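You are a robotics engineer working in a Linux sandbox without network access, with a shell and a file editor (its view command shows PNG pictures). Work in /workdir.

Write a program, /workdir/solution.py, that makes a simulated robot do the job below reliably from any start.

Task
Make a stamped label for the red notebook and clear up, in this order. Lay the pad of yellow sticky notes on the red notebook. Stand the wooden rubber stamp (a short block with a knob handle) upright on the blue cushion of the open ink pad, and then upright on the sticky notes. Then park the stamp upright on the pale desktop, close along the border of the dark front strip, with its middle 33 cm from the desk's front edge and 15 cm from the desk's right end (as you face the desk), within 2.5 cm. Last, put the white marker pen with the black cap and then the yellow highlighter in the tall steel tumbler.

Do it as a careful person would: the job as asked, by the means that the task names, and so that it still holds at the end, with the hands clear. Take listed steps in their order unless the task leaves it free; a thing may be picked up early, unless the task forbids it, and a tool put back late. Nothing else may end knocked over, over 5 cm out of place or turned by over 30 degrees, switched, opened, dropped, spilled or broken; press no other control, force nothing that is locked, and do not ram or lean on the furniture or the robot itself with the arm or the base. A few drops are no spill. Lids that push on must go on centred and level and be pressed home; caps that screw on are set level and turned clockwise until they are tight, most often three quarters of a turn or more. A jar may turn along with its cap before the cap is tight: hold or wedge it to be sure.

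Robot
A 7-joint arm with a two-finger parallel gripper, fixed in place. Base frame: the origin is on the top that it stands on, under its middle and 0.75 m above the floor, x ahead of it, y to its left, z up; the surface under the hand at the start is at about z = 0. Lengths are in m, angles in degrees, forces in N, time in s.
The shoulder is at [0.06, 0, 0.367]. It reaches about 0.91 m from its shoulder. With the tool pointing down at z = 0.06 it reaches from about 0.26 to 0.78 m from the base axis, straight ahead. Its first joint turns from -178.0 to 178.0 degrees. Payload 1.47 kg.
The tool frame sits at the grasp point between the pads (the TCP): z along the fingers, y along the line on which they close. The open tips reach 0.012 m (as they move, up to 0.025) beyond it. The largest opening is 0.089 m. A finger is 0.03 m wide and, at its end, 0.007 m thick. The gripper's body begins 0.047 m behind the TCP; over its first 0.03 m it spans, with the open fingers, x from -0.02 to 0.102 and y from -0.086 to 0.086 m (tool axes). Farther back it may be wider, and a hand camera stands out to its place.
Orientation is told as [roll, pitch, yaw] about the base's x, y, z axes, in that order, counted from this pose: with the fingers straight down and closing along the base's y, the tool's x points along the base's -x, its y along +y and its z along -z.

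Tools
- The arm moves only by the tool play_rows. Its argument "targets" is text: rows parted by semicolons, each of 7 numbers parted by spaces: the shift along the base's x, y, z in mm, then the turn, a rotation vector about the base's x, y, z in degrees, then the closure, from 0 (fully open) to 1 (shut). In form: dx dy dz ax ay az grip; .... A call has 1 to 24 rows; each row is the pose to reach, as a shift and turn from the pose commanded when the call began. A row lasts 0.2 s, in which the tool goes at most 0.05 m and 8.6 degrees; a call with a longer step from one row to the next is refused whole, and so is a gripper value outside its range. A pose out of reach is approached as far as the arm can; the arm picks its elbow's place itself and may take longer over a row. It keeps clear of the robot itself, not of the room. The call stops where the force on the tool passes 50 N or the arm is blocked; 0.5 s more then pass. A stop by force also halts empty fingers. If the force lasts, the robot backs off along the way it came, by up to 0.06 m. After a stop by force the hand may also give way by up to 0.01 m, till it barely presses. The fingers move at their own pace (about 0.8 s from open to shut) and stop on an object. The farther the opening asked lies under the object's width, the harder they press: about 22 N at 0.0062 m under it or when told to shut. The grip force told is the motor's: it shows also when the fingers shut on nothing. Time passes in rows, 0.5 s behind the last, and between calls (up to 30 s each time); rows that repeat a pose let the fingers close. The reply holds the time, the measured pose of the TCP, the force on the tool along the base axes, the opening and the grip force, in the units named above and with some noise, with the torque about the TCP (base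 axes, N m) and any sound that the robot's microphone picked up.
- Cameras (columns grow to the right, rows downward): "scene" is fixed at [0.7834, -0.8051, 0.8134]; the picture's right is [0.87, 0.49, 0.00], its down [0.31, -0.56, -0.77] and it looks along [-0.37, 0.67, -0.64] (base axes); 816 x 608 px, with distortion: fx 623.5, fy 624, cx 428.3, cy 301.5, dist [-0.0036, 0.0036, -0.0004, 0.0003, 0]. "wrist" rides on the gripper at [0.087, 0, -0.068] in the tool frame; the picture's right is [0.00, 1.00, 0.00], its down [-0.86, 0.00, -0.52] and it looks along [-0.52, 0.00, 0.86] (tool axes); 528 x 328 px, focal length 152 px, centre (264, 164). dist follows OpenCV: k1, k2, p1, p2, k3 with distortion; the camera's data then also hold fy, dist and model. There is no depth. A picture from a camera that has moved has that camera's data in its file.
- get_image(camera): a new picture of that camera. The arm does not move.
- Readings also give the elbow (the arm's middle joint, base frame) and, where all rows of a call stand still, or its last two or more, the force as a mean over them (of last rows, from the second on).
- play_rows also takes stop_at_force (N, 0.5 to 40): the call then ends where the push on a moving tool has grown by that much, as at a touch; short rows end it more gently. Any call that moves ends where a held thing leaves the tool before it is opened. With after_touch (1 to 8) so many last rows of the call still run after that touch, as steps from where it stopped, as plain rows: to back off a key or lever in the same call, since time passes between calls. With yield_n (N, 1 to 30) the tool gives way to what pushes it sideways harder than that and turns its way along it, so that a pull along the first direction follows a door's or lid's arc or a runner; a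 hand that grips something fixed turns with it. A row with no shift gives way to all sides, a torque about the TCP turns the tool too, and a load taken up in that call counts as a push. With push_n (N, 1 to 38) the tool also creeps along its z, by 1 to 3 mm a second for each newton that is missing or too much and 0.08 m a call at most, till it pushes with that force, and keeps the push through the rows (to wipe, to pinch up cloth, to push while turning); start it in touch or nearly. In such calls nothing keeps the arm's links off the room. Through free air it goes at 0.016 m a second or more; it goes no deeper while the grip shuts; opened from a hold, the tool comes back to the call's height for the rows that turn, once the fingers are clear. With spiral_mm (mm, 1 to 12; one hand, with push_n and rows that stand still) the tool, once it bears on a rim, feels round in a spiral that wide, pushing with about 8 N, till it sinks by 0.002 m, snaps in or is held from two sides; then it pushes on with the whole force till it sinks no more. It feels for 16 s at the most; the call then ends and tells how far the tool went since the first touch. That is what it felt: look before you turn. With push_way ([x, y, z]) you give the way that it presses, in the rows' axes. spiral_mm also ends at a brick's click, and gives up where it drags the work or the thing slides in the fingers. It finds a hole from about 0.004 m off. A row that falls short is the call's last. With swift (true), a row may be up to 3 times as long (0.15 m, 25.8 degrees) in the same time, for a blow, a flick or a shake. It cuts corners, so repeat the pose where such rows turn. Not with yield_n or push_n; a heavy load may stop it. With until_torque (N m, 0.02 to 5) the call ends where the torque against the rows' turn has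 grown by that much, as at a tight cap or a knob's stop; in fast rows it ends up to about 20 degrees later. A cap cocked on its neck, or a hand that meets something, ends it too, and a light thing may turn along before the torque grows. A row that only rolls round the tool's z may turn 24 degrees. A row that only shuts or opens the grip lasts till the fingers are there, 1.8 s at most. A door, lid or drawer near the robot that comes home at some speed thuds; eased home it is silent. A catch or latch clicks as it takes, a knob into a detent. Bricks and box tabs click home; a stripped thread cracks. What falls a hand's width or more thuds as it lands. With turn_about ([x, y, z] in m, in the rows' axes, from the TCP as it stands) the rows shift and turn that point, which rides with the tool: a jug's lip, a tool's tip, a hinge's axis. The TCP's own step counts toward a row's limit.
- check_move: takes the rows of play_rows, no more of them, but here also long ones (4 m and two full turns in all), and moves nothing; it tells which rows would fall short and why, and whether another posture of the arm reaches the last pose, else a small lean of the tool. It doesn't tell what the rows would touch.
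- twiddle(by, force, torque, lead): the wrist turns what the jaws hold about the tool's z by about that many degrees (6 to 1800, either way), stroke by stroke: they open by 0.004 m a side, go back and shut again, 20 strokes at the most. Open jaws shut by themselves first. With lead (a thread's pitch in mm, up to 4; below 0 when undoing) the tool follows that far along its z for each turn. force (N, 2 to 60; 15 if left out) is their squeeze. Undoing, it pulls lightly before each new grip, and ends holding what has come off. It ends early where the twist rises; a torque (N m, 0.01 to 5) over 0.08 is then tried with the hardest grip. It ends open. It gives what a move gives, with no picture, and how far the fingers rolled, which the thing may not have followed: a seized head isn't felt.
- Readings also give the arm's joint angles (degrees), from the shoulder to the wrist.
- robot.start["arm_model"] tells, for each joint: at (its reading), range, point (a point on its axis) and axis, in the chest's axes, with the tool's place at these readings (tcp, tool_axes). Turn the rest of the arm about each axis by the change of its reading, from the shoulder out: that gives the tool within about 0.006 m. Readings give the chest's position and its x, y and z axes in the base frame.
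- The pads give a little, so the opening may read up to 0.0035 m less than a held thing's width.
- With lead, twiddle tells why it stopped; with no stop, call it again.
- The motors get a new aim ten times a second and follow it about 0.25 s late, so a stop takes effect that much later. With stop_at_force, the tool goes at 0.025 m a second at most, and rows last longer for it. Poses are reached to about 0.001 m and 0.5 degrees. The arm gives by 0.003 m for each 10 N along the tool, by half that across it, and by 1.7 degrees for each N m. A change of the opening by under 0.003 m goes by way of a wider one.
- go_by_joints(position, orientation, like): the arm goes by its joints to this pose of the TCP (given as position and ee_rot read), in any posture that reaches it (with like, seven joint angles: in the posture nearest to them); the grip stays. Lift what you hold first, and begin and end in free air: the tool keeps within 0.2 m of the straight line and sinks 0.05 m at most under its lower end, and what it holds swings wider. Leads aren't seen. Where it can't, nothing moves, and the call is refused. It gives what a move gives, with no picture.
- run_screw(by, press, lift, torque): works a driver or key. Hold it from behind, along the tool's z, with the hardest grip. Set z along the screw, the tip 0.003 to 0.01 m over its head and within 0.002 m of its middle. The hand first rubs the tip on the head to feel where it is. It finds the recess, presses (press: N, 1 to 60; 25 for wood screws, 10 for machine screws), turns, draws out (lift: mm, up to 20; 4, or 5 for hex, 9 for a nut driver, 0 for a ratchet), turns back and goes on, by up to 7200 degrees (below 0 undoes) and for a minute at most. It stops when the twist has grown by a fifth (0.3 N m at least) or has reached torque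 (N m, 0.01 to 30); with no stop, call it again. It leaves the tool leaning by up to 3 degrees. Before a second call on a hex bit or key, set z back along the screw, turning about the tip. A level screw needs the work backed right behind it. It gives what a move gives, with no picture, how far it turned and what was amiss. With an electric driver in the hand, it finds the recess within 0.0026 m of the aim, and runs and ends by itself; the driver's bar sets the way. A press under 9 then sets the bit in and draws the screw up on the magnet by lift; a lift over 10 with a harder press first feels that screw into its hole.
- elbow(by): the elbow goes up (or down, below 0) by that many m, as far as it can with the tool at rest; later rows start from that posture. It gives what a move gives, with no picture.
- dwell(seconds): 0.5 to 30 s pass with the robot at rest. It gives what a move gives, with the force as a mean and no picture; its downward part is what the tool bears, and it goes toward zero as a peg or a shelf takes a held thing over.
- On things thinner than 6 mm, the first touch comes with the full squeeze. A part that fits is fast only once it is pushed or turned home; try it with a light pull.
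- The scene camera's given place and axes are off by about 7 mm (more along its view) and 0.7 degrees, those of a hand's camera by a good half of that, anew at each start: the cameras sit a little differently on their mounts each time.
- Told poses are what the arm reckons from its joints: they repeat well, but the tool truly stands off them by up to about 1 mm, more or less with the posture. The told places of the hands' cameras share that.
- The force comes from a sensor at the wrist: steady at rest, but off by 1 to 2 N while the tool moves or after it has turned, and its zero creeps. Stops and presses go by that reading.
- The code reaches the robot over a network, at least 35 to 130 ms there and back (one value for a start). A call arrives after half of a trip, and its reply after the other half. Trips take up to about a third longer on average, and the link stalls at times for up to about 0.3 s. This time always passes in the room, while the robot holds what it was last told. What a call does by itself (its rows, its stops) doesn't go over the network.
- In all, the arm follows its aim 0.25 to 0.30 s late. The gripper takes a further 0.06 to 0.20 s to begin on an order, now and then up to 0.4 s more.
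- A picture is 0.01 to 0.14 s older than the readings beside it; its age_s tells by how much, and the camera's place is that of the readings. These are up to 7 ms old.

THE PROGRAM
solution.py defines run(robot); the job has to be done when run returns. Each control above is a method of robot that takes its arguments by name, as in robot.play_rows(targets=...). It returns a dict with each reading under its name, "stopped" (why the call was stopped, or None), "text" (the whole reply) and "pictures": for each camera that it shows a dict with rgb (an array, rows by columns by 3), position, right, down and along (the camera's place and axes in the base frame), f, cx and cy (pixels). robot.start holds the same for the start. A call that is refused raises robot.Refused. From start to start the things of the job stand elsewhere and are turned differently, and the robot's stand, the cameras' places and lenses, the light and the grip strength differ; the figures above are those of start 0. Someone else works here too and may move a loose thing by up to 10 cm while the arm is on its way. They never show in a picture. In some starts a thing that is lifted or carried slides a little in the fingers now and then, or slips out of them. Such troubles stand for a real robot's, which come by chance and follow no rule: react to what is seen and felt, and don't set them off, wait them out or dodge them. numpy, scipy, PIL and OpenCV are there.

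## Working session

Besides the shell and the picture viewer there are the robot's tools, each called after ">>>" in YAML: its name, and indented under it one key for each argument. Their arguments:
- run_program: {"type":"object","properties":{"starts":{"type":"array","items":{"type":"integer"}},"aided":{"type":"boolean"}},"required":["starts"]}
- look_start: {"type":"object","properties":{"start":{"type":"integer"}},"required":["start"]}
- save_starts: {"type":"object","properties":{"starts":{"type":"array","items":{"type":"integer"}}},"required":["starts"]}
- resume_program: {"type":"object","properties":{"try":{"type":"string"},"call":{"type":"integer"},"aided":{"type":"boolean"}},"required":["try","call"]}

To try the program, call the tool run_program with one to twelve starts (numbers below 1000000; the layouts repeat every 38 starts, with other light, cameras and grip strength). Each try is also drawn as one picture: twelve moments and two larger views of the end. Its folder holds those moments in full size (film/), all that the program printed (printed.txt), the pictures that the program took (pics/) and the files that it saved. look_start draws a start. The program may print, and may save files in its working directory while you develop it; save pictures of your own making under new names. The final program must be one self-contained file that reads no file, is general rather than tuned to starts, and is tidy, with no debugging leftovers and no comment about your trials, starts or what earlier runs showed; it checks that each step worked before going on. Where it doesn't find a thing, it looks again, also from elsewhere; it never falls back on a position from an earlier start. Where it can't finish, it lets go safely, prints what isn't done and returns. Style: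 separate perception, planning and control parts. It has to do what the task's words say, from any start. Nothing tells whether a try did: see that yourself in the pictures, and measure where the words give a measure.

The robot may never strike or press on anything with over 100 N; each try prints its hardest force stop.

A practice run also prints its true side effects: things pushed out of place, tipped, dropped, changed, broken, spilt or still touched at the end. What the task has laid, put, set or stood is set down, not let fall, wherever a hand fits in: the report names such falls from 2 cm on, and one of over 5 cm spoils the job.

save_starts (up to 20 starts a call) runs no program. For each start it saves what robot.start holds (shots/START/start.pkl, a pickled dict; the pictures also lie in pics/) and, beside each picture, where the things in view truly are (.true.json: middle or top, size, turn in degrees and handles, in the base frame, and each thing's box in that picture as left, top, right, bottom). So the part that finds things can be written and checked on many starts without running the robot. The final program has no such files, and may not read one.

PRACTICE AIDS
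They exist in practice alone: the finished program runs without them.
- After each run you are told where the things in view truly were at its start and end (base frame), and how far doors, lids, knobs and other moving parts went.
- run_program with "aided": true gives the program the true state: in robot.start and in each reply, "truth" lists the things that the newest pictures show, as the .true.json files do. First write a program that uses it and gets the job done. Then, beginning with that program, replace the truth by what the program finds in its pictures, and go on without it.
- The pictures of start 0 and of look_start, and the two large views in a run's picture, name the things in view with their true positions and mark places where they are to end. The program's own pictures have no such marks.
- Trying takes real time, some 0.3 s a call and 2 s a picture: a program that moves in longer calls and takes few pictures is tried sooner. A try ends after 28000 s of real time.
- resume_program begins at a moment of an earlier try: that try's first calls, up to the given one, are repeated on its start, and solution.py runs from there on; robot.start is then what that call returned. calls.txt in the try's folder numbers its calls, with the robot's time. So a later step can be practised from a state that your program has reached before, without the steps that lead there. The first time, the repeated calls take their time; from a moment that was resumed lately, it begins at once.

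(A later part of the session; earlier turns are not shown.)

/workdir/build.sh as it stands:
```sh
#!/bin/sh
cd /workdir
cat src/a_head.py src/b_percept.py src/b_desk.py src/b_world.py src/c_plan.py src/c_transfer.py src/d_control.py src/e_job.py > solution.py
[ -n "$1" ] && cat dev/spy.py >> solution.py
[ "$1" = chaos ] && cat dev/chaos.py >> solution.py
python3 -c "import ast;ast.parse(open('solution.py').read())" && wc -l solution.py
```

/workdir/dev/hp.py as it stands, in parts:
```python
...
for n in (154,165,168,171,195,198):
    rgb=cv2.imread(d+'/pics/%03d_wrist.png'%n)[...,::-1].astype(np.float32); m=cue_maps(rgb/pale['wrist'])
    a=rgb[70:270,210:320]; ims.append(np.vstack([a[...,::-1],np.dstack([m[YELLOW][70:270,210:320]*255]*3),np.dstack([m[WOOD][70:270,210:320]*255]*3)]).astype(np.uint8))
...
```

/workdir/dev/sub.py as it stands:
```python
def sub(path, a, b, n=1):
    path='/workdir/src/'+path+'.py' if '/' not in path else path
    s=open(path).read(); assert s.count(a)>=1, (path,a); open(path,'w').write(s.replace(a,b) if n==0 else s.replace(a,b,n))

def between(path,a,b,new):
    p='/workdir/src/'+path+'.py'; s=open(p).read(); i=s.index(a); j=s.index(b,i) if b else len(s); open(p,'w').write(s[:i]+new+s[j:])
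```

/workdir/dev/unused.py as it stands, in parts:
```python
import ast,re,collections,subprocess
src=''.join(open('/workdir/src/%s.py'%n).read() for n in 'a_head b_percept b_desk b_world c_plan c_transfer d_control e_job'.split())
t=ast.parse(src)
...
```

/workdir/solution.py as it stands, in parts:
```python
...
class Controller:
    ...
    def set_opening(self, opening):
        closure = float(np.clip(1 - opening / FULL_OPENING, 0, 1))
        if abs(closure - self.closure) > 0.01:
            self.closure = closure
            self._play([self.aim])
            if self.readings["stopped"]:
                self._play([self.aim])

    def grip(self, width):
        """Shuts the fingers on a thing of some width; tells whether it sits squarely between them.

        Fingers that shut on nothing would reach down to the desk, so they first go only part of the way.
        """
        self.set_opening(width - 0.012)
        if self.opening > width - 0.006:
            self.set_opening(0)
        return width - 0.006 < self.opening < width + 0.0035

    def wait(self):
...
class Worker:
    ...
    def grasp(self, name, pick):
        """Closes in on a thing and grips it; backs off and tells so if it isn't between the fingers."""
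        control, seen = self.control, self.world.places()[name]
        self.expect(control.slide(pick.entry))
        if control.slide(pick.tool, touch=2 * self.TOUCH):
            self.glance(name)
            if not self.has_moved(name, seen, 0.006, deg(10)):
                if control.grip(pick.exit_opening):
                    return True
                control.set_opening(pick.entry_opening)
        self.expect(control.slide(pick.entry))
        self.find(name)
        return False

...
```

```bash
cd /workdir/dev; cat > ed1.py <<'E'
from sub import *
sub('d_control','''        self.set_opening(width - 0.012)
        if self.opening > width - 0.006:
            self.set_opening(0)
        return width - 0.006 < self.opening < width + 0.0035
''','''        tolerance = 0.006
        self.set_opening(width - 2 * tolerance)
        if self.opening > width - tolerance:
            self.set_opening(0)
        return -tolerance < self.opening - width < min(tolerance, 0.2 * width)
''')
sub('e_job','''backs off and tells so if it isn't between the fingers.''','''backs off and tells so if it doesn't sit well between the fingers.''')
E
python3 ed1.py; cd ..; ./build.sh; python3 dev/unused.py; md5sum solution.py; awk 'length>120' solution.py | wc -l; python3 -c "import solution"
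```

```text
2442 solution.py
def run
local approaches {'place'}
local approaches {'place'}
9cccafbc8f0029249a757d1105b8d173  solution.py
0
```

>>> run_program:
  starts: [237,238,239,240,241,242,243,244,245,246,260,265]

```text
start 237: the program ran to its end; ended at 389 s after 230 calls; force stops 0; side effects: none; picture: runs/049_start237/film.png
truly, at the start (base frame, m): sticky notes middle [0.82, -0.206, 0.005], turned -128.0 degrees; notebook middle [0.622, -0.32, 0.007], turned -82.0 degrees; rubber stamp middle [0.957, -0.023, 0.039], turned 0.0 degrees; ink pad top [0.769, 0.009, 0.014], turned 109.0 degrees; desk right wing top [0.2, 0.02, 0.0], turned 0.0 degrees; marker pen middle [0.254, -0.047, 0.009], turned 35.0 degrees; steel tumbler middle [0.443, 0.112, 0.08], turned 32.0 degrees; highlighter middle [0.588, -0.161, 0.009], turned -41.0 degrees
truly, at the end (base frame, m): sticky notes middle [0.623, -0.322, 0.018], turned 178.0 degrees; notebook middle [0.622, -0.32, 0.007], turned -82.0 degrees; rubber stamp middle [0.901, -0.059, 0.039], turned -180.0 degrees; ink pad top [0.77, 0.008, 0.014], turned 109.0 degrees; desk right wing top [0.2, 0.02, 0.0], turned 0.0 degrees; steel tumbler middle [0.443, 0.112, 0.08], turned 32.0 degrees
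truly, parts that move: disc write button slides from 0 (shut) to 2 (open) mm: -0 at the start, -0 to -0 on the way, -0 at the end; left charger spring contact slides from 0 (shut) to 4 (open) mm: -0 at the start, -0 to -0 on the way, -0 at the end; right charger spring contact slides from 0 (shut) to 4 (open) mm: -0 at the start, -0 to -0 on the way, -0 at the end; disc writer lid turns from 0 (shut) to 100 (open) degrees: -0 at the start, -0 to -0 on the way, -0 at the end; black disc case lid turns from 0 (shut) to 170 (open) degrees: -0 at the start, -0 to -0 on the way, -0 at the end; white disc case lid turns from 0 (shut) to 170 (open) degrees: -0 at the start, -0 to -0 on the way, -0 at the end; copy button slides from 0 (shut) to 2 (open) mm: -0 at the start, -0 to -0 on the way, -0 at the end

start 238: the program ran to its end; ended at 265 s after 157 calls; force stops 0; side effects: none; picture: runs/049_start238/film.png
truly, at the start (base frame, m): sticky notes middle [0.805, -0.359, 0.005], turned -90.0 degrees; notebook middle [0.476, -0.148, 0.007], turned -74.0 degrees; rubber stamp middle [0.871, -0.23, 0.039], turned 0.0 degrees; ink pad top [0.689, 0.094, 0.014], turned -135.0 degrees; marker pen middle [0.205, -0.085, 0.009], turned 173.0 degrees; steel tumbler middle [0.452, 0.098, 0.08], turned 97.0 degrees; highlighter middle [0.428, -0.009, 0.009], turned -3.0 degrees
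truly, at the end (base frame, m): sticky notes middle [0.475, -0.152, 0.018], turned -64.0 degrees; notebook middle [0.476, -0.148, 0.007], turned -74.0 degrees; rubber stamp middle [0.801, -0.06, 0.039], turned -180.0 degrees; ink pad top [0.689, 0.093, 0.014], turned -135.0 degrees; desk right wing top [0.1, 0.02, 0.0], turned 0.0 degrees; marker pen middle [0.452, 0.095, 0.072], turned -58.0 degrees; steel tumbler middle [0.452, 0.098, 0.08], turned 97.0 degrees
truly, parts that move: right charger spring contact slides from 0 (shut) to 4 (open) mm: -0 at the start, -0 to -0 on the way, -0 at the end; disc write button slides from 0 (shut) to 2 (open) mm: -0 at the start, -0 to -0 on the way, -0 at the end; black disc case lid turns from 0 (shut) to 170 (open) degrees: -0 at the start, -0 to -0 on the way, -0 at the end; left charger spring contact slides from 0 (shut) to 4 (open) mm: -0 at the start, -0 to -0 on the way, -0 at the end; white disc case lid turns from 0 (shut) to 170 (open) degrees: -0 at the start, -0 to -0 on the way, -0 at the end; disc writer lid turns from 0 (shut) to 100 (open) degrees: -0 at the start, -0 to -0 on the way, -0 at the end

start 239: the program ran to its end; ended at 280 s after 164 calls; force stops 0; side effects: none; picture: runs/049_start239/film.png
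truly, at the start (base frame, m): sticky notes middle [0.821, -0.36, 0.005], turned -127.0 degrees; notebook middle [0.418, -0.323, 0.007], turned 79.0 degrees; rubber stamp middle [0.616, -0.021, 0.039], turned 0.0 degrees; ink pad top [0.727, 0.06, 0.014], turned 21.0 degrees; marker pen middle [0.484, -0.074, 0.009], turned -35.0 degrees; steel tumbler middle [0.233, 0.078, 0.08], turned -92.0 degrees; highlighter middle [0.233, -0.047, 0.009], turned -40.0 degrees
truly, at the end (base frame, m): sticky notes middle [0.42, -0.32, 0.018], turned -172.0 degrees; notebook middle [0.418, -0.323, 0.007], turned 79.0 degrees; rubber stamp middle [0.802, -0.063, 0.039], turned 180.0 degrees; ink pad top [0.727, 0.06, 0.014], turned 21.0 degrees; desk right wing top [0.1, 0.02, 0.0], turned 0.0 degrees; steel tumbler middle [0.233, 0.078, 0.08], turned -93.0 degrees
truly, parts that move: right charger spring contact slides from 0 (shut) to 4 (open) mm: -0 at the start, -0 to -0 on the way, -0 at the end; black disc case lid turns from 0 (shut) to 170 (open) degrees: -0 at the start, -0 to -0 on the way, -0 at the end; disc write button slides from 0 (shut) to 2 (open) mm: -0 at the start, -0 to -0 on the way, -0 at the end; white disc case lid turns from 0 (shut) to 170 (open) degrees: -0 at the start, -0 to -0 on the way, -0 at the end; disc writer lid turns from 0 (shut) to 100 (open) degrees: -0 at the start, -0 to -0 on the way, -0 at the end; copy button slides from 0 (shut) to 2 (open) mm: -0 at the start, -0 to -0 on the way, -0 at the end

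start 240: the program ran to its end; ended at 324 s after 202 calls; force stops 0; side effects: none; picture: runs/049_start240/film.png
truly, at the start (base frame, m): sticky notes middle [0.602, -0.358, 0.005], turned 177.0 degrees; notebook middle [0.458, -0.158, 0.007], turned -178.0 degrees; rubber stamp middle [0.7, -0.126, 0.039], turned 0.0 degrees; ink pad top [0.64, 0.076, 0.014], turned 169.0 degrees; marker pen middle [0.262, 0.003, 0.009], turned -8.0 degrees; steel tumbler middle [0.321, 0.138, 0.08], turned 140.0 degrees; highlighter middle [0.091, -0.21, 0.009], turned -152.0 degrees; ink pad middle [0.633, 0.04, 0.008], turned 169.0 degrees
truly, at the end (base frame, m): sticky notes middle [0.455, -0.159, 0.018], turned -178.0 degrees; notebook middle [0.458, -0.158, 0.007], turned -178.0 degrees; rubber stamp middle [0.748, -0.06, 0.039], turned 11.0 degrees; ink pad top [0.641, 0.075, 0.014], turned 169.0 degrees; steel tumbler middle [0.321, 0.138, 0.08], turned 140.0 degrees
truly, parts that move: black disc case lid turns from 0 (shut) to 170 (open) degrees: -0 at the start, -0 to -0 on the way, -0 at the end; right charger spring contact slides from 0 (shut) to 4 (open) mm: -0 at the start, -0 to -0 on the way, -0 at the end; white disc case lid turns from 0 (shut) to 170 (open) degrees: -0 at the start, -0 to -0 on the way, -0 at the end; disc write button slides from 0 (shut) to 2 (open) mm: -0 at the start, -0 to -0 on the way, -0 at the end; disc writer lid turns from 0 (shut) to 100 (open) degrees: -0 at the start, -0 to -0 on the way, -0 at the end
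Trouble: the rubber stamp slipped out of the fingers.
Trouble: the highlighter slipped out of the fingers.

start 241: the program ran to its end; ended at 254 s after 156 calls; force stops 0; side effects: none; picture: runs/049_start241/film.png
truly, at the start (base frame, m): sticky notes middle [0.856, -0.221, 0.005], turned -175.0 degrees; notebook middle [0.501, -0.139, 0.007], turned -52.0 degrees; rubber stamp middle [0.689, -0.168, 0.039], turned 0.0 degrees; ink pad top [0.814, 0.04, 0.014], turned 46.0 degrees; desk right wing top [0.1, 0.02, 0.0], turned 0.0 degrees; marker pen middle [0.25, 0.114, 0.009], turned 165.0 degrees; steel tumbler middle [0.546, 0.077, 0.08], turned -42.0 degrees; highlighter middle [0.227, -0.057, 0.009], turned -58.0 degrees; rechargeable cell middle [0.488, 0.184, 0.007], turned 5.0 degrees; rechargeable cell middle [0.467, 0.199, 0.007], turned -6.0 degrees; disc write button middle [0.244, 0.2, 0.032], slid to -0.0 (shut 0.0, open 0.002); rechargeable cell middle [0.523, 0.21, 0.007], turned -9.0 degrees
truly, at the end (base frame, m): sticky notes middle [0.504, -0.143, 0.018], turned -82.0 degrees; notebook middle [0.501, -0.139, 0.007], turned -52.0 degrees; rubber stamp middle [0.801, -0.059, 0.039], turned 179.0 degrees; ink pad top [0.815, 0.041, 0.014], turned 47.0 degrees; desk right wing top [0.1, 0.02, 0.0], turned 0.0 degrees; marker pen middle [0.545, 0.077, 0.072], turned 87.0 degrees; steel tumbler middle [0.546, 0.077, 0.08], turned -42.0 degrees
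truly, parts that move: disc write button slides from 0 (shut) to 2 (open) mm: -0 at the start, -0 to -0 on the way, -0 at the end; right charger spring contact slides from 0 (shut) to 4 (open) mm: -0 at the start, -0 to -0 on the way, -0 at the end; black disc case lid turns from 0 (shut) to 170 (open) degrees: -0 at the start, -0 to -0 on the way, -0 at the end; white disc case lid turns from 0 (shut) to 170 (open) degrees: -0 at the start, -0 to -0 on the way, -0 at the end; disc writer lid turns from 0 (shut) to 100 (open) degrees: -0 at the start, -0 to -0 on the way, -0 at the end; left charger spring contact slides from 0 (shut) to 4 (open) mm: -0 at the start, -0 to -0 on the way, -0 at the end

start 242: the program ran to its end; ended at 463 s after 334 calls; force stops 0; side effects: none; picture: runs/049_start242/film.png
truly, at the start (base frame, m): sticky notes middle [0.772, -0.213, 0.005], turned 65.0 degrees; notebook middle [0.486, -0.261, 0.007], turned 133.0 degrees; rubber stamp middle [0.843, -0.119, 0.039], turned 0.0 degrees; ink pad top [0.621, -0.045, 0.014], turned -85.0 degrees; desk right wing top [0.1, 0.02, 0.0], turned 0.0 degrees; marker pen middle [0.222, 0.099, 0.009], turned -4.0 degrees; steel tumbler middle [0.637, 0.127, 0.08], turned -35.0 degrees; highlighter middle [0.25, -0.361, 0.009], turned 175.0 degrees
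truly, at the end (base frame, m): sticky notes middle [0.486, -0.26, 0.018], turned 43.0 degrees; notebook middle [0.486, -0.261, 0.007], turned 133.0 degrees; rubber stamp middle [0.799, -0.061, 0.039], turned 180.0 degrees; ink pad top [0.621, -0.045, 0.014], turned -85.0 degrees; desk right wing top [0.1, 0.02, 0.0], turned 0.0 degrees; marker pen middle [0.65, 0.129, 0.072], turned 16.0 degrees; steel tumbler middle [0.637, 0.127, 0.08], turned -35.0 degrees
truly, parts that move: right charger spring contact slides from 0 (shut) to 4 (open) mm: -0 at the start, -0 to -0 on the way, -0 at the end; disc write button slides from 0 (shut) to 2 (open) mm: -0 at the start, -0 to -0 on the way, -0 at the end; white disc case lid turns from 0 (shut) to 170 (open) degrees: -0 at the start, -0 to -0 on the way, -0 at the end; black disc case lid turns from 0 (shut) to 170 (open) degrees: -0 at the start, -0 to -0 on the way, -0 at the end; disc writer lid turns from 0 (shut) to 100 (open) degrees: -0 at the start, -0 to -0 on the way, -0 at the end; left charger spring contact slides from 0 (shut) to 4 (open) mm: -0 at the start, -0 to -0 on the way, -0 at the end
Trouble: the sticky notes slipped out of the fingers.
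Trouble: can't find a way to put down the sticky notes.
Trouble: can't find a way to put down the sticky notes.
Trouble: can't find a way to put down the sticky notes.
Trouble: can't find a way to put down the sticky notes.
Trouble: can't find a way to put down the sticky notes.
Trouble: can't find a way to put down the sticky notes.
Trouble: the sticky notes slipped out of the fingers.
Trouble: can't find a way to put down the sticky notes.

start 243: the program ran to its end; ended at 396 s after 255 calls; force stops 0; side effects: none; picture: runs/049_start243/film.png
truly, at the start (base frame, m): sticky notes middle [0.889, -0.098, 0.005], turned -21.0 degrees; notebook middle [0.571, -0.195, 0.007], turned -171.0 degrees; rubber stamp middle [0.836, -0.26, 0.039], turned 0.0 degrees; ink pad top [0.8, 0.035, 0.014], turned 89.0 degrees; desk right wing top [0.1, 0.02, 0.0], turned 0.0 degrees; marker pen middle [0.396, 0.113, 0.009], turned -177.0 degrees; steel tumbler middle [0.505, -0.013, 0.08], turned 115.0 degrees; highlighter middle [0.247, -0.228, 0.009], turned -79.0 degrees
truly, at the end (base frame, m): sticky notes middle [0.567, -0.195, 0.018], turned 99.0 degrees; notebook middle [0.571, -0.195, 0.007], turned -171.0 degrees; rubber stamp middle [0.802, -0.059, 0.039], turned 180.0 degrees; ink pad top [0.8, 0.035, 0.014], turned 89.0 degrees; desk right wing top [0.1, 0.02, 0.0], turned 0.0 degrees; marker pen middle [0.516, -0.015, 0.072], turned 161.0 degrees; steel tumbler middle [0.505, -0.013, 0.08], turned 115.0 degrees
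truly, parts that move: right charger spring contact slides from 0 (shut) to 4 (open) mm: -0 at the start, -0 to -0 on the way, -0 at the end; disc write button slides from 0 (shut) to 2 (open) mm: -0 at the start, -0 to -0 on the way, -0 at the end; black disc case lid turns from 0 (shut) to 170 (open) degrees: -0 at the start, -0 to -0 on the way, -0 at the end; left charger spring contact slides from 0 (shut) to 4 (open) mm: -0 at the start, -0 to -0 on the way, -0 at the end; white disc case lid turns from 0 (shut) to 170 (open) degrees: -0 at the start, -0 to -0 on the way, -0 at the end; disc writer lid turns from 0 (shut) to 100 (open) degrees: -0 at the start, -0 to -0 on the way, -0 at the end
Trouble: the sticky notes slipped out of the fingers.
Trouble: the sticky notes slipped out of the fingers.
Trouble: the rubber stamp slipped out of the fingers.
Trouble: can't find a way to put down the rubber stamp.

start 244: the program ran to its end; ended at 306 s after 186 calls; force stops 0; side effects: none; picture: runs/049_start244/film.png
truly, at the start (base frame, m): sticky notes middle [0.822, -0.29, 0.005], turned -37.0 degrees; notebook middle [0.484, -0.155, 0.007], turned 74.0 degrees; rubber stamp middle [0.842, -0.096, 0.039], turned 0.0 degrees; ink pad top [0.836, 0.08, 0.014], turned 107.0 degrees; desk right wing top [0.1, 0.02, 0.0], turned 0.0 degrees; marker pen middle [0.391, 0.048, 0.009], turned -81.0 degrees; steel tumbler middle [0.593, 0.073, 0.08], turned -48.0 degrees; highlighter middle [0.215, 0.074, 0.009], turned -119.0 degrees; rechargeable cell middle [0.467, 0.199, 0.007], turned -6.0 degrees; rechargeable cell middle [0.488, 0.184, 0.007], turned 5.0 degrees; right charger spring contact middle [0.418, 0.306, 0.02],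 slid to -0.0 (shut 0.0, open 0.004); rechargeable cell middle [0.523, 0.21, 0.007], turned -9.0 degrees; battery charger middle [0.4, 0.289, 0.012], turned 0.0 degrees; rechargeable cell middle [0.507, 0.3, 0.007], turned 24.0 degrees
truly, at the end (base frame, m): sticky notes middle [0.488, -0.153, 0.018], turned -126.0 degrees; notebook middle [0.484, -0.155, 0.007], turned 74.0 degrees; rubber stamp middle [0.802, -0.058, 0.039], turned 179.0 degrees; ink pad top [0.835, 0.081, 0.014], turned 108.0 degrees; desk right wing top [0.1, 0.02, 0.0], turned 0.0 degrees; marker pen middle [0.597, 0.073, 0.072], turned 34.0 degrees; steel tumbler middle [0.593, 0.073, 0.08], turned -47.0 degrees; highlighter middle [0.581, 0.085, 0.065], turned -78.0 degrees
truly, parts that move: right charger spring contact slides from 0 (shut) to 4 (open) mm: -0 at the start, -0 to -0 on the way, -0 at the end; disc write button slides from 0 (shut) to 2 (open) mm: -0 at the start, -0 to -0 on the way, -0 at the end; black disc case lid turns from 0 (shut) to 170 (open) degrees: -0 at the start, -0 to -0 on the way, -0 at the end; white disc case lid turns from 0 (shut) to 170 (open) degrees: -0 at the start, -0 to -0 on the way, -0 at the end; disc writer lid turns from 0 (shut) to 100 (open) degrees: -0 at the start, -0 to -0 on the way, -0 at the end; left charger spring contact slides from 0 (shut) to 4 (open) mm: -0 at the start, -0 to -0 on the way, -0 at the end; copy button slides from 0 (shut) to 2 (open) mm: -0 at the start, -0 to -0 on the way, -0 at the end
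Trouble: the marker pen slipped out of the fingers.
Trouble: the marker pen slipped out of the fingers.

start 245: the program ran to its end; ended at 256 s after 173 calls; force stops 0; side effects: none; picture: runs/049_start245/film.png
truly, at the start (base frame, m): sticky notes middle [0.865, -0.235, 0.005], turned 97.0 degrees; notebook middle [0.458, -0.24, 0.007], turned 169.0 degrees; rubber stamp middle [0.798, -0.009, 0.039], turned 0.0 degrees; ink pad top [0.64, 0.002, 0.014], turned -29.0 degrees; desk right wing top [0.1, 0.02, 0.0], turned 0.0 degrees; marker pen middle [0.339, -0.006, 0.009], turned 46.0 degrees; steel tumbler middle [0.457, 0.064, 0.08], turned -25.0 degrees; highlighter middle [0.169, -0.156, 0.009], turned 150.0 degrees
truly, at the end (base frame, m): sticky notes middle [0.456, -0.239, 0.018], turned 168.0 degrees; notebook middle [0.458, -0.24, 0.007], turned 169.0 degrees; rubber stamp middle [0.801, -0.061, 0.039], turned 0.0 degrees; ink pad top [0.641, 0.002, 0.014], turned -29.0 degrees; desk right wing top [0.1, 0.02, 0.0], turned 0.0 degrees; marker pen middle [0.457, 0.063, 0.072], turned -62.0 degrees; steel tumbler middle [0.457, 0.064, 0.08], turned -25.0 degrees; highlighter middle [0.442, 0.075, 0.065], turned 161.0 degrees
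truly, parts that move: right charger spring contact slides from 0 (shut) to 4 (open) mm: -0 at the start, -0 to -0 on the way, -0 at the end; disc write button slides from 0 (shut) to 2 (open) mm: -0 at the start, -0 to -0 on the way, -0 at the end; white disc case lid turns from 0 (shut) to 170 (open) degrees: -0 at the start, -0 to -0 on the way, -0 at the end; black disc case lid turns from 0 (shut) to 170 (open) degrees: -0 at the start, -0 to -0 on the way, -0 at the end; left charger spring contact slides from 0 (shut) to 4 (open) mm: -0 at the start, -0 to -0 on the way, -0 at the end; disc writer lid turns from 0 (shut) to 100 (open) degrees: -0 at the start, -0 to -0 on the way, -0 at the end

start 246: the program ran to its end; ended at 330 s after 194 calls; force stops 0; side effects: none; picture: runs/049_start246/film.png
truly, at the start (base frame, m): sticky notes middle [0.855, -0.275, 0.005], turned -66.0 degrees; notebook middle [0.342, -0.339, 0.007], turned -86.0 degrees; rubber stamp middle [0.516, -0.172, 0.039], turned 0.0 degrees; ink pad top [0.61, 0.061, 0.014], turned -37.0 degrees; marker pen middle [0.238, -0.036, 0.009], turned 65.0 degrees; steel tumbler middle [0.34, 0.117, 0.08], turned 86.0 degrees; highlighter middle [0.409, -0.159, 0.009], turned -49.0 degrees
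truly, at the end (base frame, m): sticky notes middle [0.343, -0.343, 0.018], turned 174.0 degrees; notebook middle [0.342, -0.339, 0.007], turned -86.0 degrees; rubber stamp middle [0.751, -0.055, 0.039], turned 179.0 degrees; ink pad top [0.61, 0.061, 0.014], turned -37.0 degrees; steel tumbler middle [0.34, 0.117, 0.08], turned 86.0 degrees
truly, parts that move: black disc case lid turns from 0 (shut) to 170 (open) degrees: -0 at the start, -0 to -0 on the way, -0 at the end; right charger spring contact slides from 0 (shut) to 4 (open) mm: -0 at the start, -0 to -0 on the way, -0 at the end; white disc case lid turns from 0 (shut) to 170 (open) degrees: -0 at the start, -0 to -0 on the way, -0 at the end; disc write button slides from 0 (shut) to 2 (open) mm: -0 at the start, -0 to -0 on the way, -0 at the end; left charger spring contact slides from 0 (shut) to 4 (open) mm: -0 at the start, -0 to -0 on the way, -0 at the end; disc writer lid turns from 0 (shut) to 100 (open) degrees: -0 at the start, -0 to -0 on the way, -0 at the end
Trouble: the rubber stamp slipped out of the fingers.

start 260: the program ran to its end; ended at 311 s after 185 calls; force stops 0; side effects: none; picture: runs/049_start260/film.png
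truly, at the start (base frame, m): sticky notes middle [0.779, -0.204, 0.005], turned 105.0 degrees; notebook middle [0.474, -0.189, 0.007], turned -2.0 degrees; rubber stamp middle [0.648, -0.281, 0.039], turned 0.0 degrees; ink pad top [0.643, 0.109, 0.014], turned 134.0 degrees; marker pen middle [0.219, 0.036, 0.009], turned -30.0 degrees; steel tumbler middle [0.453, 0.093, 0.08], turned 152.0 degrees; highlighter middle [0.336, -0.35, 0.009], turned 100.0 degrees
truly, at the end (base frame, m): sticky notes middle [0.477, -0.19, 0.018], turned -172.0 degrees; notebook middle [0.474, -0.189, 0.007], turned -2.0 degrees; rubber stamp middle [0.752, -0.06, 0.039], turned 170.0 degrees; ink pad top [0.642, 0.109, 0.014], turned 134.0 degrees; marker pen middle [0.464, 0.095, 0.071], turned 20.0 degrees; steel tumbler middle [0.453, 0.093, 0.08], turned 152.0 degrees; highlighter middle [0.438, 0.102, 0.065], turned 140.0 degrees
truly, parts that move: black disc case lid turns from 0 (shut) to 170 (open) degrees: -0 at the start, -0 to -0 on the way, -0 at the end; right charger spring contact slides from 0 (shut) to 4 (open) mm: -0 at the start, -0 to -0 on the way, -0 at the end; white disc case lid turns from 0 (shut) to 170 (open) degrees: -0 at the start, -0 to -0 on the way, -0 at the end; left charger spring contact slides from 0 (shut) to 4 (open) mm: -0 at the start, -0 to -0 on the way, -0 at the end; disc write button slides from 0 (shut) to 2 (open) mm: -0 at the start, -0 to -0 on the way, -0 at the end; disc writer lid turns from 0 (shut) to 100 (open) degrees: -0 at the start, -0 to -0 on the way, -0 at the end
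Trouble: the rubber stamp slipped out of the fingers.

start 265: the program ran to its end; ended at 348 s after 216 calls; force stops 0; side effects: none; picture: runs/049_start265/film.png
truly, at the start (base frame, m): sticky notes middle [0.799, -0.343, 0.005], turned -113.0 degrees; notebook middle [0.372, -0.288, 0.007], turned 139.0 degrees; rubber stamp middle [0.608, -0.193, 0.039], turned 0.0 degrees; ink pad top [0.635, 0.114, 0.014], turned 101.0 degrees; marker pen middle [0.379, -0.068, 0.009], turned 179.0 degrees; steel tumbler middle [0.558, -0.05, 0.08], turned -20.0 degrees; highlighter middle [0.183, -0.019, 0.009], turned -96.0 degrees; rechargeable cell middle [0.388, 0.184, 0.007], turned 5.0 degrees; rechargeable cell middle [0.423, 0.21, 0.007], turned -9.0 degrees; rechargeable cell middle [0.367, 0.199, 0.007], turned -6.0 degrees; ink pad middle [0.599, 0.107, 0.008], turned 101.0 degrees; black disc case lid middle [0.53, 0.26, 0.009], turned to -0.0 degrees (shut 0.0, open 170.0); blank disc middle [0.53, 0.26, 0.005], turned 20.0 degrees
truly, at the end (base frame, m): sticky notes middle [0.371, -0.285, 0.018], turned -141.0 degrees; notebook middle [0.372, -0.288, 0.007], turned 139.0 degrees; rubber stamp middle [0.702, -0.059, 0.039], turned 0.0 degrees; ink pad top [0.635, 0.114, 0.014], turned 101.0 degrees; marker pen middle [0.552, -0.036, 0.072], turned -67.0 degrees; steel tumbler middle [0.558, -0.05, 0.08], turned -20.0 degrees; highlighter middle [0.546, -0.066, 0.065], turned 92.0 degrees
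truly, parts that move: black disc case lid turns from 0 (shut) to 170 (open) degrees: -0 at the start, -0 to -0 on the way, -0 at the end; right charger spring contact slides from 0 (shut) to 4 (open) mm: -0 at the start, -0 to -0 on the way, -0 at the end; white disc case lid turns from 0 (shut) to 170 (open) degrees: -0 at the start, -0 to -0 on the way, -0 at the end; disc write button slides from 0 (shut) to 2 (open) mm: -0 at the start, -0 to -0 on the way, -0 at the end; left charger spring contact slides from 0 (shut) to 4 (open) mm: -0 at the start, -0 to -0 on the way, -0 at the end; disc writer lid turns from 0 (shut) to 100 (open) degrees: -0 at the start, -0 to -0 on the way, -0 at the end
Trouble: can't see the highlighter in the fingers.
Trouble: the highlighter slipped out of the fingers.
```

```bash
cd /workdir/dev; p(){ ls ../runs/$1/pics/*.png | xargs -n1 basename | paste -sd' ' | sed 's/_wrist.png/w/g; s/_scene.png/s/g'; }; p 049_start242 | cut -c1-520; head -200 ../runs/049_start242/calls.txt | awk '{print $1":"substr($4,1,2)}' | paste -sd' ' | sed 's/:pl/r/g; s/:ge/i/g; s/:go/G/g'; p 049_start265 | cut -c250-; python3 sheet.py 049_start242 4 $(p 049_start242 | tr ' ' '\n' | sed -n '9,32p' | sed 's/^0*//')
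```

```text
000s 000w 004w 005s 007w 008s 010w 011s 014w 017w 021w 026w 031w 034w 036w 041w 045w 051w 054w 056w 061w 065w 066w 067s 073w 075w 078w 083w 087w 093w 096w 098w 103w 107w 108w 109s 115w 117w 119w 124w 128w 134w 136w 138w 143w 147w 148w 149s 154w 157w 159w 163w 168w 172w 174w 177w 181w 185w 188w 189s 190w 191s 196w 198w 202w 206w 208w 209s 215w 217w 221w 224w 228w 230w 231s 237w 239w 243w 246w 250w 252w 253s 259w 261w 265w 268w 272w 274w 275s 281w 284w 286w 289w 292w 296w 322w 323s 327w 332w 334w 337w 339w 342w 346w 
1r 2G 3i 4i 5G 6i 7i 8G 9i 10i 11G 12i 13r 14G 15i 16r 17r 18i 19r 20r 21r 22i 23G 24r 25G 26i 27G 28i 29G 30i 31G 32r 33r 34i 35r 36r 37r 38i 39r 40r 41r 42G 43i 44G 45i 46G 47i 48G 49r 50r 51i 52r 53r 54r 55i 56i 57i 58r 59r 60r 61G 62i 63G 64i 65G 66i 67G 68r 69r 70i 71r 72r 73r 74i 75r 76r 77r 78G 79i 80G 81i 82G 83i 84G 85r 86r 87i 88r 89r 90r 91i 92i 93i 94r 95r 96r 97G 98i 99G 100i 101G 102i 103G 104r 105r 106i 107r 108r 109r 110i 111r 112r 113r 114G 115i 116G 117i 118G 119i 120G 121r 122r 123i 124r 125r 126r 127i 128i 129i 130r 131r 132r 133G 134i 135G 136i 137G 138i 139G 140r 141r 142i 143r 144r 145r 146i 147G 148r 149G 150i 151G 152i 153G 154i 155G 156r 157r 158i 159r 160r 161r 162i 163G 164i 165i 166i 167i 168r 169r 170r 171G 172i 173G 174i 175r 176r 177i 178r 179r 180r 181i 182G 183i 184i 185r 186r 187r 188r 189r 190i 191G 192i 193r 194G 195i 196r 197r 198i 199r 200r
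 170w 171s 173w 174s 177w 178s 185w 188w 191w 194w 199w 203w 205w 208w 211w 214w 218w 222w 223s 227w 230w 231s 235w 239w 242w 244w
```

```bash
cd /workdir; sed -n 1,30p src/c_transfer.py; sed -n 100,388p src/c_transfer.py
```

```text
GROUND_GAP = 0.0013


def pinch(spot, azimuth, tilt, flip, width, depth):
    """Tool pose whose fingers, tilted along a low thing, reach a depth below a spot on it."""
    corner = np.clip(tilt / deg(25), -1, 1) * FINGER_HALF_WIDTH
    ahead = fingertip(width) * np.sin(tilt) - corner * np.cos(tilt)
    drop = fingertip(width) * np.cos(tilt) + FINGER_HALF_WIDTH * abs(np.sin(tilt))
    return tool_pose(spot - ahead * heading(azimuth) + (drop - depth) * Z, azimuth, tilt, flip)


def lying_frame(origin, axis):
    """Frame whose x runs along an axis and whose y is level."""
    across = unit(np.cross(Z, axis))
    return pose(origin, np.column_stack([axis, across, np.cross(axis, across)]))


def notes_grips(place):
    for azimuth, tilt, back in itertools.product(
            deg([0, 90, 180, 270]), deg([-12, 0, 12, 24, 34, 42, 50, 56]), (0, 0.014, 0.026)):
        tool = pinch(-back * heading(azimuth), azimuth, tilt, 0, HELD_WIDTH[NOTES], -GROUND_GAP)
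        yield place @ tool, 0.6 * abs(tilt) + 25 * back + 2000 * back ** 2


def standing_grips(place):
    knob = apply(place, KNOB_HEIGHT * Z[None])[0]
    for azimuth, tilt, deep in itertools.product(deg(np.arange(0, 360, 15)), deg([0, 15, 30, 45, 58]), (0.006, 0.016)):
        yield tool_pose(knob, azimuth, tilt) @ pose(-deep * Z), 0.5 * tilt + 100 * (deep - 0.006)

@dataclass
class Spot:
    """Goal for a thing that is set down on another one (base) or on the desk (no base).

    It is aimed at the offset, or up to the slack beside it, and counts within the tolerance.
    Alignment is the cost of a turn away from the offset's, or from whole periods on.
    """
    base: str
    offset: np.ndarray
    slack: float
    tolerance: float
    period: float = np.pi
    alignment: float = 0.05

    @property
    def support(self):
        return self.base

    def frame(self, places):
        return places[self.base] @ self.offset if self.base else self.offset

    def poses(self, places, load):
        """For each turn, the two poses that are least off the aim and least close to other things."""
        frame, turns, swings = self.frame(places), deg(np.arange(0, 360, 10)), deg(np.arange(-180, 180, 45))
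        shifts = np.vstack([np.zeros(3), self.slack * heading(bearing(-frame[:3, 3]) + swings)])
        poses = np.array([pose(frame[:3, 3]) @ turn(Z, angle) @ pose(axes=frame[:3, :3]) for angle in turns])
        poses = np.array([shifted(poses, shift) for shift in shifts])
        others = [prism for name, place in places.items() if name not in (load.name, self.base)
                  for prism in thing_prisms(name, place)]
        costs = (np.append(0, 1 + 0.1 * np.abs(swings))[:, None]
                 + self.alignment * np.minimum((wrap(turns, self.period) / deg(20)) ** 2, 3)
                 + 4 * shortfall(least_gap(carried(poses, thing_spheres(load.name)), STAND + others), 0.006))
        fingers = carried(np.linalg.inv(load.in_hand), finger_spheres(load.opening))
        if self.base and (fingers[:, 2] - fingers[:, 3]).min() < -0.004:
            costs += np.inf
        best = np.argsort(costs, 0)[:2], np.arange(len(turns))
        return poses[best].reshape(-1, 4, 4), costs[best].ravel()

    def approaches(self, place):
        return [0.05 * Z, 0.025 * Z, 0.016 * Z]

    def holds(self, places, name):
        frame, place = self.frame(places), places[name]
        return np.linalg.norm((place - frame)[:2, 3]) < self.tolerance and place[2, 2] > np.cos(deg(12))

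    def skew(self, places, name):
        return abs(wrap(yaw_of(places[name]) - yaw_of(self.frame(places)), self.period))


@dataclass
class Inside:
    """Goal for a pen: in the tumbler as deep as the fingers can follow, its ends off to one side."""
    length: float
    side: float
    lower_offset: float
    upper_offset: float

    base, support = TUMBLER, None
    RIM_GAP = 0.006

    def poses(self, places, load):
        hand, way, length = np.linalg.inv(load.in_hand), heading(self.side), self.length
        stand = (pose(places[TUMBLER][:3, 3] + self.lower_offset * way + TUMBLER_FLOOR * Z)
                 @ turn(np.cross(Z, way), (self.upper_offset - self.lower_offset) / length) @ pose(length / 2 * Z))
        upright = turn(Y, -np.copysign(np.pi / 2, hand[0, 3]))
        poses = np.array([stand @ turn(Z, angle) @ upright for angle in deg(np.arange(0, 360, 15))])
        spheres = carried(poses @ hand, hand_spheres(load.loosened().opening))
        rises, wall = np.arange(0.03, 0.12, 0.003), thing_prisms(TUMBLER, places[TUMBLER])
        barred = np.array([least_gap(spheres + (0, 0, rise, 0), wall) < self.RIM_GAP for rise in rises])
        rise = np.where(barred, rises[:, None] + 0.003, rises[0]).max(0)
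        return shifted(poses, rise[:, None] * Z), 20 * rise

    def depth(self, place):
        """How far the pen's lower end is below the rim."""
        return SIZE[TUMBLER][2] + self.length / 2 - place[2, 3]

    def approaches(self, place):
        return [(self.depth(place) + gap) * Z - self.lower_offset * heading(self.side) for gap in (0.03, 0.015)]

    def takes(self, places, place):
        """Whether a pen at a place hangs into the tumbler."""
        lower_end = place[:3, 3] - np.copysign(self.length / 2, place[2, 0]) * place[:3, 0] - places[TUMBLER][:3, 3]
        return np.hypot(*lower_end[:2]) < SIZE[TUMBLER][0] / 2 + 0.005 and lower_end[2] < SIZE[TUMBLER][2] - 0.03


@dataclass
class Beside:
    """Goal for a pen that serves as a rake: level, beside a far thing (base) and slanting round behind it."""
    base: str
    outward: float

    support = None
    STROKE = 0.09

    def _sideways(self, along, angle):
        """A direction turned from the pen's by an angle, towards the side on which the thing stands."""
        return heading(bearing(along) + np.copysign(angle, wrap(bearing(along) - self.outward)))

    def stroke(self, tool, place):
        """The shift with which a pen at a place draws the thing nearer."""
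        along = np.sign((place - tool)[:3, 3] @ place[:3, 0]) * place[:3, 0]
        return self.STROKE * self._sideways(along, deg(110))

    def poses(self, places, load):
        length, width, _ = SIZE[load.name]
        spheres, poses, costs = carried(places[self.base], thing_spheres(self.base)), [], []
        others = [prism for name, place in places.items() if name not in (load.name, self.base)
                  for prism in thing_prisms(name, place)]
        free_end = -np.sign(np.linalg.inv(load.in_hand)[0, 3])
        for slant in deg(np.outer((1, -1), np.arange(12, 50, 4))).ravel():
            along = heading(self.outward + slant)
            push = self._sideways(along, np.pi / 2)
            first = spheres[np.argmin(spheres[:, :3] @ push - spheres[:, 3])]
            middle = first[:3] - (first[3] + width / 2 + 0.004) * push - (length / 2 - 0.012) * along
            poses.append(level_pose(*middle[:2], width / 2 + 0.003, bearing(free_end * along)))
            track = carried(np.array([pose(part * self.STROKE * push) for part in (0.5, 1)]), spheres)
            costs.append(-10 * abs(slant) if least_gap(track, STAND + others).min() > 0.005 else np.inf)
        return np.array(poses), np.array(costs)

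    def approaches(self, place):
        return [0.04 * Z, 0.025 * Z]


class TransferPlanner(Planner):
    """Chooses how to take a thing so that it can be put where it belongs, and from where to look."""

    GRIP_BATCH = 30

    def _station(self, tool, joints, entries, entry_load, exits, exit_load, prisms):
        entry = self.way_out(joints, entries, entry_load, prisms)
        leave = entry and self.way_out(joints, exits, exit_load, prisms)
        return leave and Station(entry_load.opening, exit_load.opening, tool, joints,
                                 shifted(tool, entry[0]), entry[1], shifted(tool, leave[0]))

    def retreats(self, tool):
        back = -tool[:3, 2]
        return [0.07 * back, 0.07 * unit(back + Z), 0.06 * Z, 0.04 * back]

    def lifts(self, tool):
        away = heading(self.arm.outward(tool[:3, 3]))
        back = unit(-tool[:3, 2] * (1, 1, 0))
        return [0.045 * Z, 0.025 * Z] + [0.02 * Z + reach * way for reach in (0.1, 0.05) for way in (back, away)]

    def _pick(self, load, opening, tool, joints):
        return self._station(tool, joints, self.retreats(tool), Load(opening), self.lifts(tool), load,
                             self.obstacles(load.name))

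    def _rate_goal(self, load, goal, now):
        poses, costs = goal.poses(self.world.places(), load)
        tools = poses @ np.linalg.inv(load.in_hand)
        joints, effort = self.rate(tools, load.loosened(), self.obstacles(load.name, goal.support))
        way = np.nan_to_num(np.linalg.norm((joints - now) * self.JOINT_WEIGHTS, axis=-1))
        return tools, joints, costs + effort + 0.3 * way

    def _put(self, load, goal, tool, joints):
        return self._station(tool, joints, goal.approaches(tool @ load.in_hand), load, self.retreats(tool),
                             Load(load.loosened().opening), self.obstacles(load.name, goal.support))

    def puts(self, load, goal, now, steady=False):
        """Stations for putting a held thing at its goal, best first; steady favours the tool's present turn."""
        tools, joints, costs = self._rate_goal(load, goal, now)
        if steady:
            costs += 10 * Rotation.from_matrix(tools[:, :3, :3] @ self.arm.tool(now)[:3, :3].T).magnitude()
        return filter(None, (self._put(load, goal, tools[k], joints[k]) for k in cheapest(costs, 12)))

    def transfers(self, name, goal):
        """Stations for taking a thing and for putting it at its goal, with their cost; best first."""
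        for way in grips(name, self.world.places()[name]):
            yield from self._transfers(name, goal, *way)

    def _transfers(self, name, goal, opening, width, tools, costs):
        joints, effort = self.rate(tools, Load(opening), self.obstacles(name))
        costs = costs + effort
        waiting, options = list(cheapest(costs, len(costs))), []
        while waiting or options:
            batch, waiting = waiting[:self.GRIP_BATCH], waiting[self.GRIP_BATCH:]
            for k in batch:
                load = Load(width, name, gripped(name, self.world.places()[name], tools[k], width)[0])
                ends, end_joints, end_costs = self._rate_goal(load, goal, joints[k])
                options += [(costs[k] + end_costs[j], k, load, ends[j], end_joints[j]) for j in cheapest(end_costs, 2)]
            options.sort(key=lambda option: option[0])
            while options and (not waiting or options[0][0] < costs[waiting[0]] + 3):
                total, k, load, end, end_joints = options.pop(0)
                pick = self._pick(load, opening, tools[k], joints[k])
                put = pick and self._put(load, goal, end, end_joints)
                if put:
                    yield pick, put, total

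    def _awkwardness(self, name, places):
        """How hard a thing is to get at in some poses: far out, near other things, under the stand or at an edge."""
        spheres, prisms = carried(places, thing_spheres(name)), self.obstacles(name)
        reach = np.linalg.norm((places[..., :3, 3] - self.arm.shoulder)[..., :2], axis=-1)
        return (8 * np.clip(reach - 0.5, 0, None) + 2 * shortfall(least_gap(spheres, prisms), 0.06)
                + 3 * shortfall(least_gap(spheres, [replace(STAND[0], bottom=0)]), 0.12)
                + 3 * shortfall(self.world.desk.inset(spheres[..., :3]).min(-1), 0.08))

    def _turned_round(self, place, spots, costs):
        """The pose, on one of some spots, from which a fallen stamp is stood up most easily."""
        lying = resting_way(STAMP, place)
        level = turn(Z, -bearing(-lying[:3, 2])) @ pose((lying[2, 3] + 0.005) * Z, lying[:3, :3])
        choices = list(itertools.product(cheapest(costs, 40), deg([0, -35, 35])))
        frames = np.array([level_pose(*spots[k], self.arm.outward(spots[k]) + swing) for k, swing in choices])
        grip = pinch(apply(level, KNOB_HEIGHT * Z[None])[0], 0.0, deg(58), 0, HELD_WIDTH[STAMP], 0.004)
        efforts = [self.rate(frames @ grip @ pose(-back * Z), Load(OPEN_WIDTH[STAMP]), self.obstacles(STAMP))[1]
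                   for back in (0, 0.07)]
        totals = np.minimum(sum(efforts), 50) + [costs[k] + abs(swing) for k, swing in choices]
        return frames[totals.argmin()] @ level

    def asides(self, name, place):
        """Goals on a free part of the desk, for gripping a thing anew; a fallen stamp may be just turned round."""
        rest = resting_poses(name)[0][0]
        spots = np.vstack([self.arm.shoulder * (1, 1, 0) + reach * heading(deg(np.arange(0, 360, 5)))
                           for reach in np.arange(0.3, 0.6, 0.03)])
        turned = np.array([[pose(spot) @ turn(Z, angle) @ rest for spot in spots] for angle in (0, np.pi / 2)])
        ways = np.linalg.norm((spots - place[:3, 3])[:, :2], axis=1)
        costs = self._awkwardness(name, turned).sum(0) + ways + 3 * shortfall(ways, 0.1)
        goals = [Spot(None, pose(spots[costs.argmin()]) @ rest, 0.02, 0.05, alignment=0)]
        if name == STAMP and place[2, 2] < 0.5:
            goals.append(Spot(None, self._turned_round(place, spots, costs), 0.02, 0.05, 2 * np.pi, 2.0))
        return goals

    def _drags_nothing_else(self, station):
        """Whether the fingertips would miss the things that must stay put, even if they slid down to the desktop."""
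        fingers = finger_spheres(0.0)
        tips = carried(np.linspace(station.tool, station.exit, 5), fingers[fingers[:, 3] < 0.005])
        tips[..., 2] -= (tips[..., 2] - tips[..., 3]).min()
        return all(least_gap(tips, thing_prisms(name, place)).min() > 0.01
                   for name, place in self.world.places().items() if name not in HELD_WIDTH)

    def pulls(self, name):
        """Stations for drawing a lying thing into easier reach with the shut fingers on its top; best first."""
        place, prisms = self.world.places()[name], self.obstacles(name)
        out = self.arm.outward(place[:3, 3])
        shifts = 0.06 * heading(out + deg(np.arange(0, 360, 20)))
        tracks = np.array([[shifted(place, part * shift) for part in (0, 0.25, 0.5, 1)] for shift in shifts])
        gaps, gains = least_gap(carried(tracks, thing_spheres(name)), prisms), self._awkwardness(name, tracks)
        free = gaps[:, 1:].min(1) > np.minimum(gaps[:, 0], 0.008)
        ways = cheapest(np.where(free & (gains[:, -1] < gains[:, 0] - 0.1), gains[:, -1], np.inf), 5)
        presses = [(pinch(spot, out + swing, tilt, 0, 0.0, 0.0), abs(tilt - deg(30)) + 0.3 * abs(swing))
                   for spot in pressing_spots(name, place, out) for swing in deg([0, -90, 90, 180])
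                   for tilt in deg([0, 20, 30, 40, 50, 56, 62])]
        if not presses:
            return
        tools, costs = map(np.array, zip(*presses))
        shut = Load(0.0)
        joints, effort = self.rate(tools, shut, prisms)
        for way, k in itertools.product(ways, cheapest(costs + effort, 4)):
            station = self._station(tools[k], joints[k], self.retreats(tools[k]), shut, [shifts[way]], shut, prisms)
            if station and self._drags_nothing_else(station):
                yield station

    def rakes(self, name):
        """The pens with which a thing beyond easy reach can be drawn nearer, each with its goal."""
        places = self.world.places()
        goal = Beside(name, self.arm.outward(places[name][:3, 3]))
        is_far = name not in PENS and np.linalg.norm((places[name][:3, 3] - self.arm.shoulder)[:2]) > 0.845
        return ((pen, goal) for pen in PENS[::-1] if is_far and pen in places and any(self.transfers(pen, goal)))

    def stroke(self, station, load, goal):
        """As much of a rake's stroke from a station as is free."""
        shift, prisms = goal.stroke(station.tool, station.tool @ load.in_hand), self.obstacles(load.name, goal.base)
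        free = (part for part in (1, 0.7, 0.4) if self.line(station.joints, part * shift, load, prisms) is not None)
        return shift * next(free, 0)

    def _free_postures(self, tools, costs, load):
        prisms = self.obstacles()
        joints, effort = self.rate(np.array(tools), load, prisms)
        return [joints[k] for k in cheapest(costs + effort, 30)
                if (self.gaps(joints[k], load, prisms) >= self.TRAVEL_GAPS).all()]

    def lookouts(self, place, load, height):
        """Postures, best first, in which the wrist camera looks down at a place from a height."""
        out, tools, costs = self.arm.outward(place), [], []
        is_far = np.linalg.norm((place - self.arm.shoulder)[:2]) > 0.4
        for swing, tilt, back, rise in itertools.product(
                deg([0, -45, 45, -90, 90, 180]), deg([25, 0, 45]), (0, 0.07, 0.14), (0, 0.06, 0.14)):
            tool = tool_pose((0, 0, 0), out + swing, tilt)
            eye = place + (height + rise) * Z - back * heading(out if is_far else out + np.pi)
            tools.append(shifted(tool, eye - tool[:3, :3] @ WRIST_CAMERA))
            costs.append(0.3 * abs(swing) + abs(tilt - deg(25)) + 10 * back + 8 * rise)
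        return self._free_postures(tools, costs, load)

    def overview(self, azimuth, reach, height, tilt, roll, load):
        """Postures for looking over a part of the desk."""
        foot = self.arm.shoulder * (1, 1, 0) + reach * heading(azimuth)
        rises = np.array([0, 0.05, 0.1])
        tools = [tool_pose(foot + (height + rise) * Z, azimuth, tilt, roll) for rise in rises]
        return self._free_postures(tools, 20 * rises, load)
```

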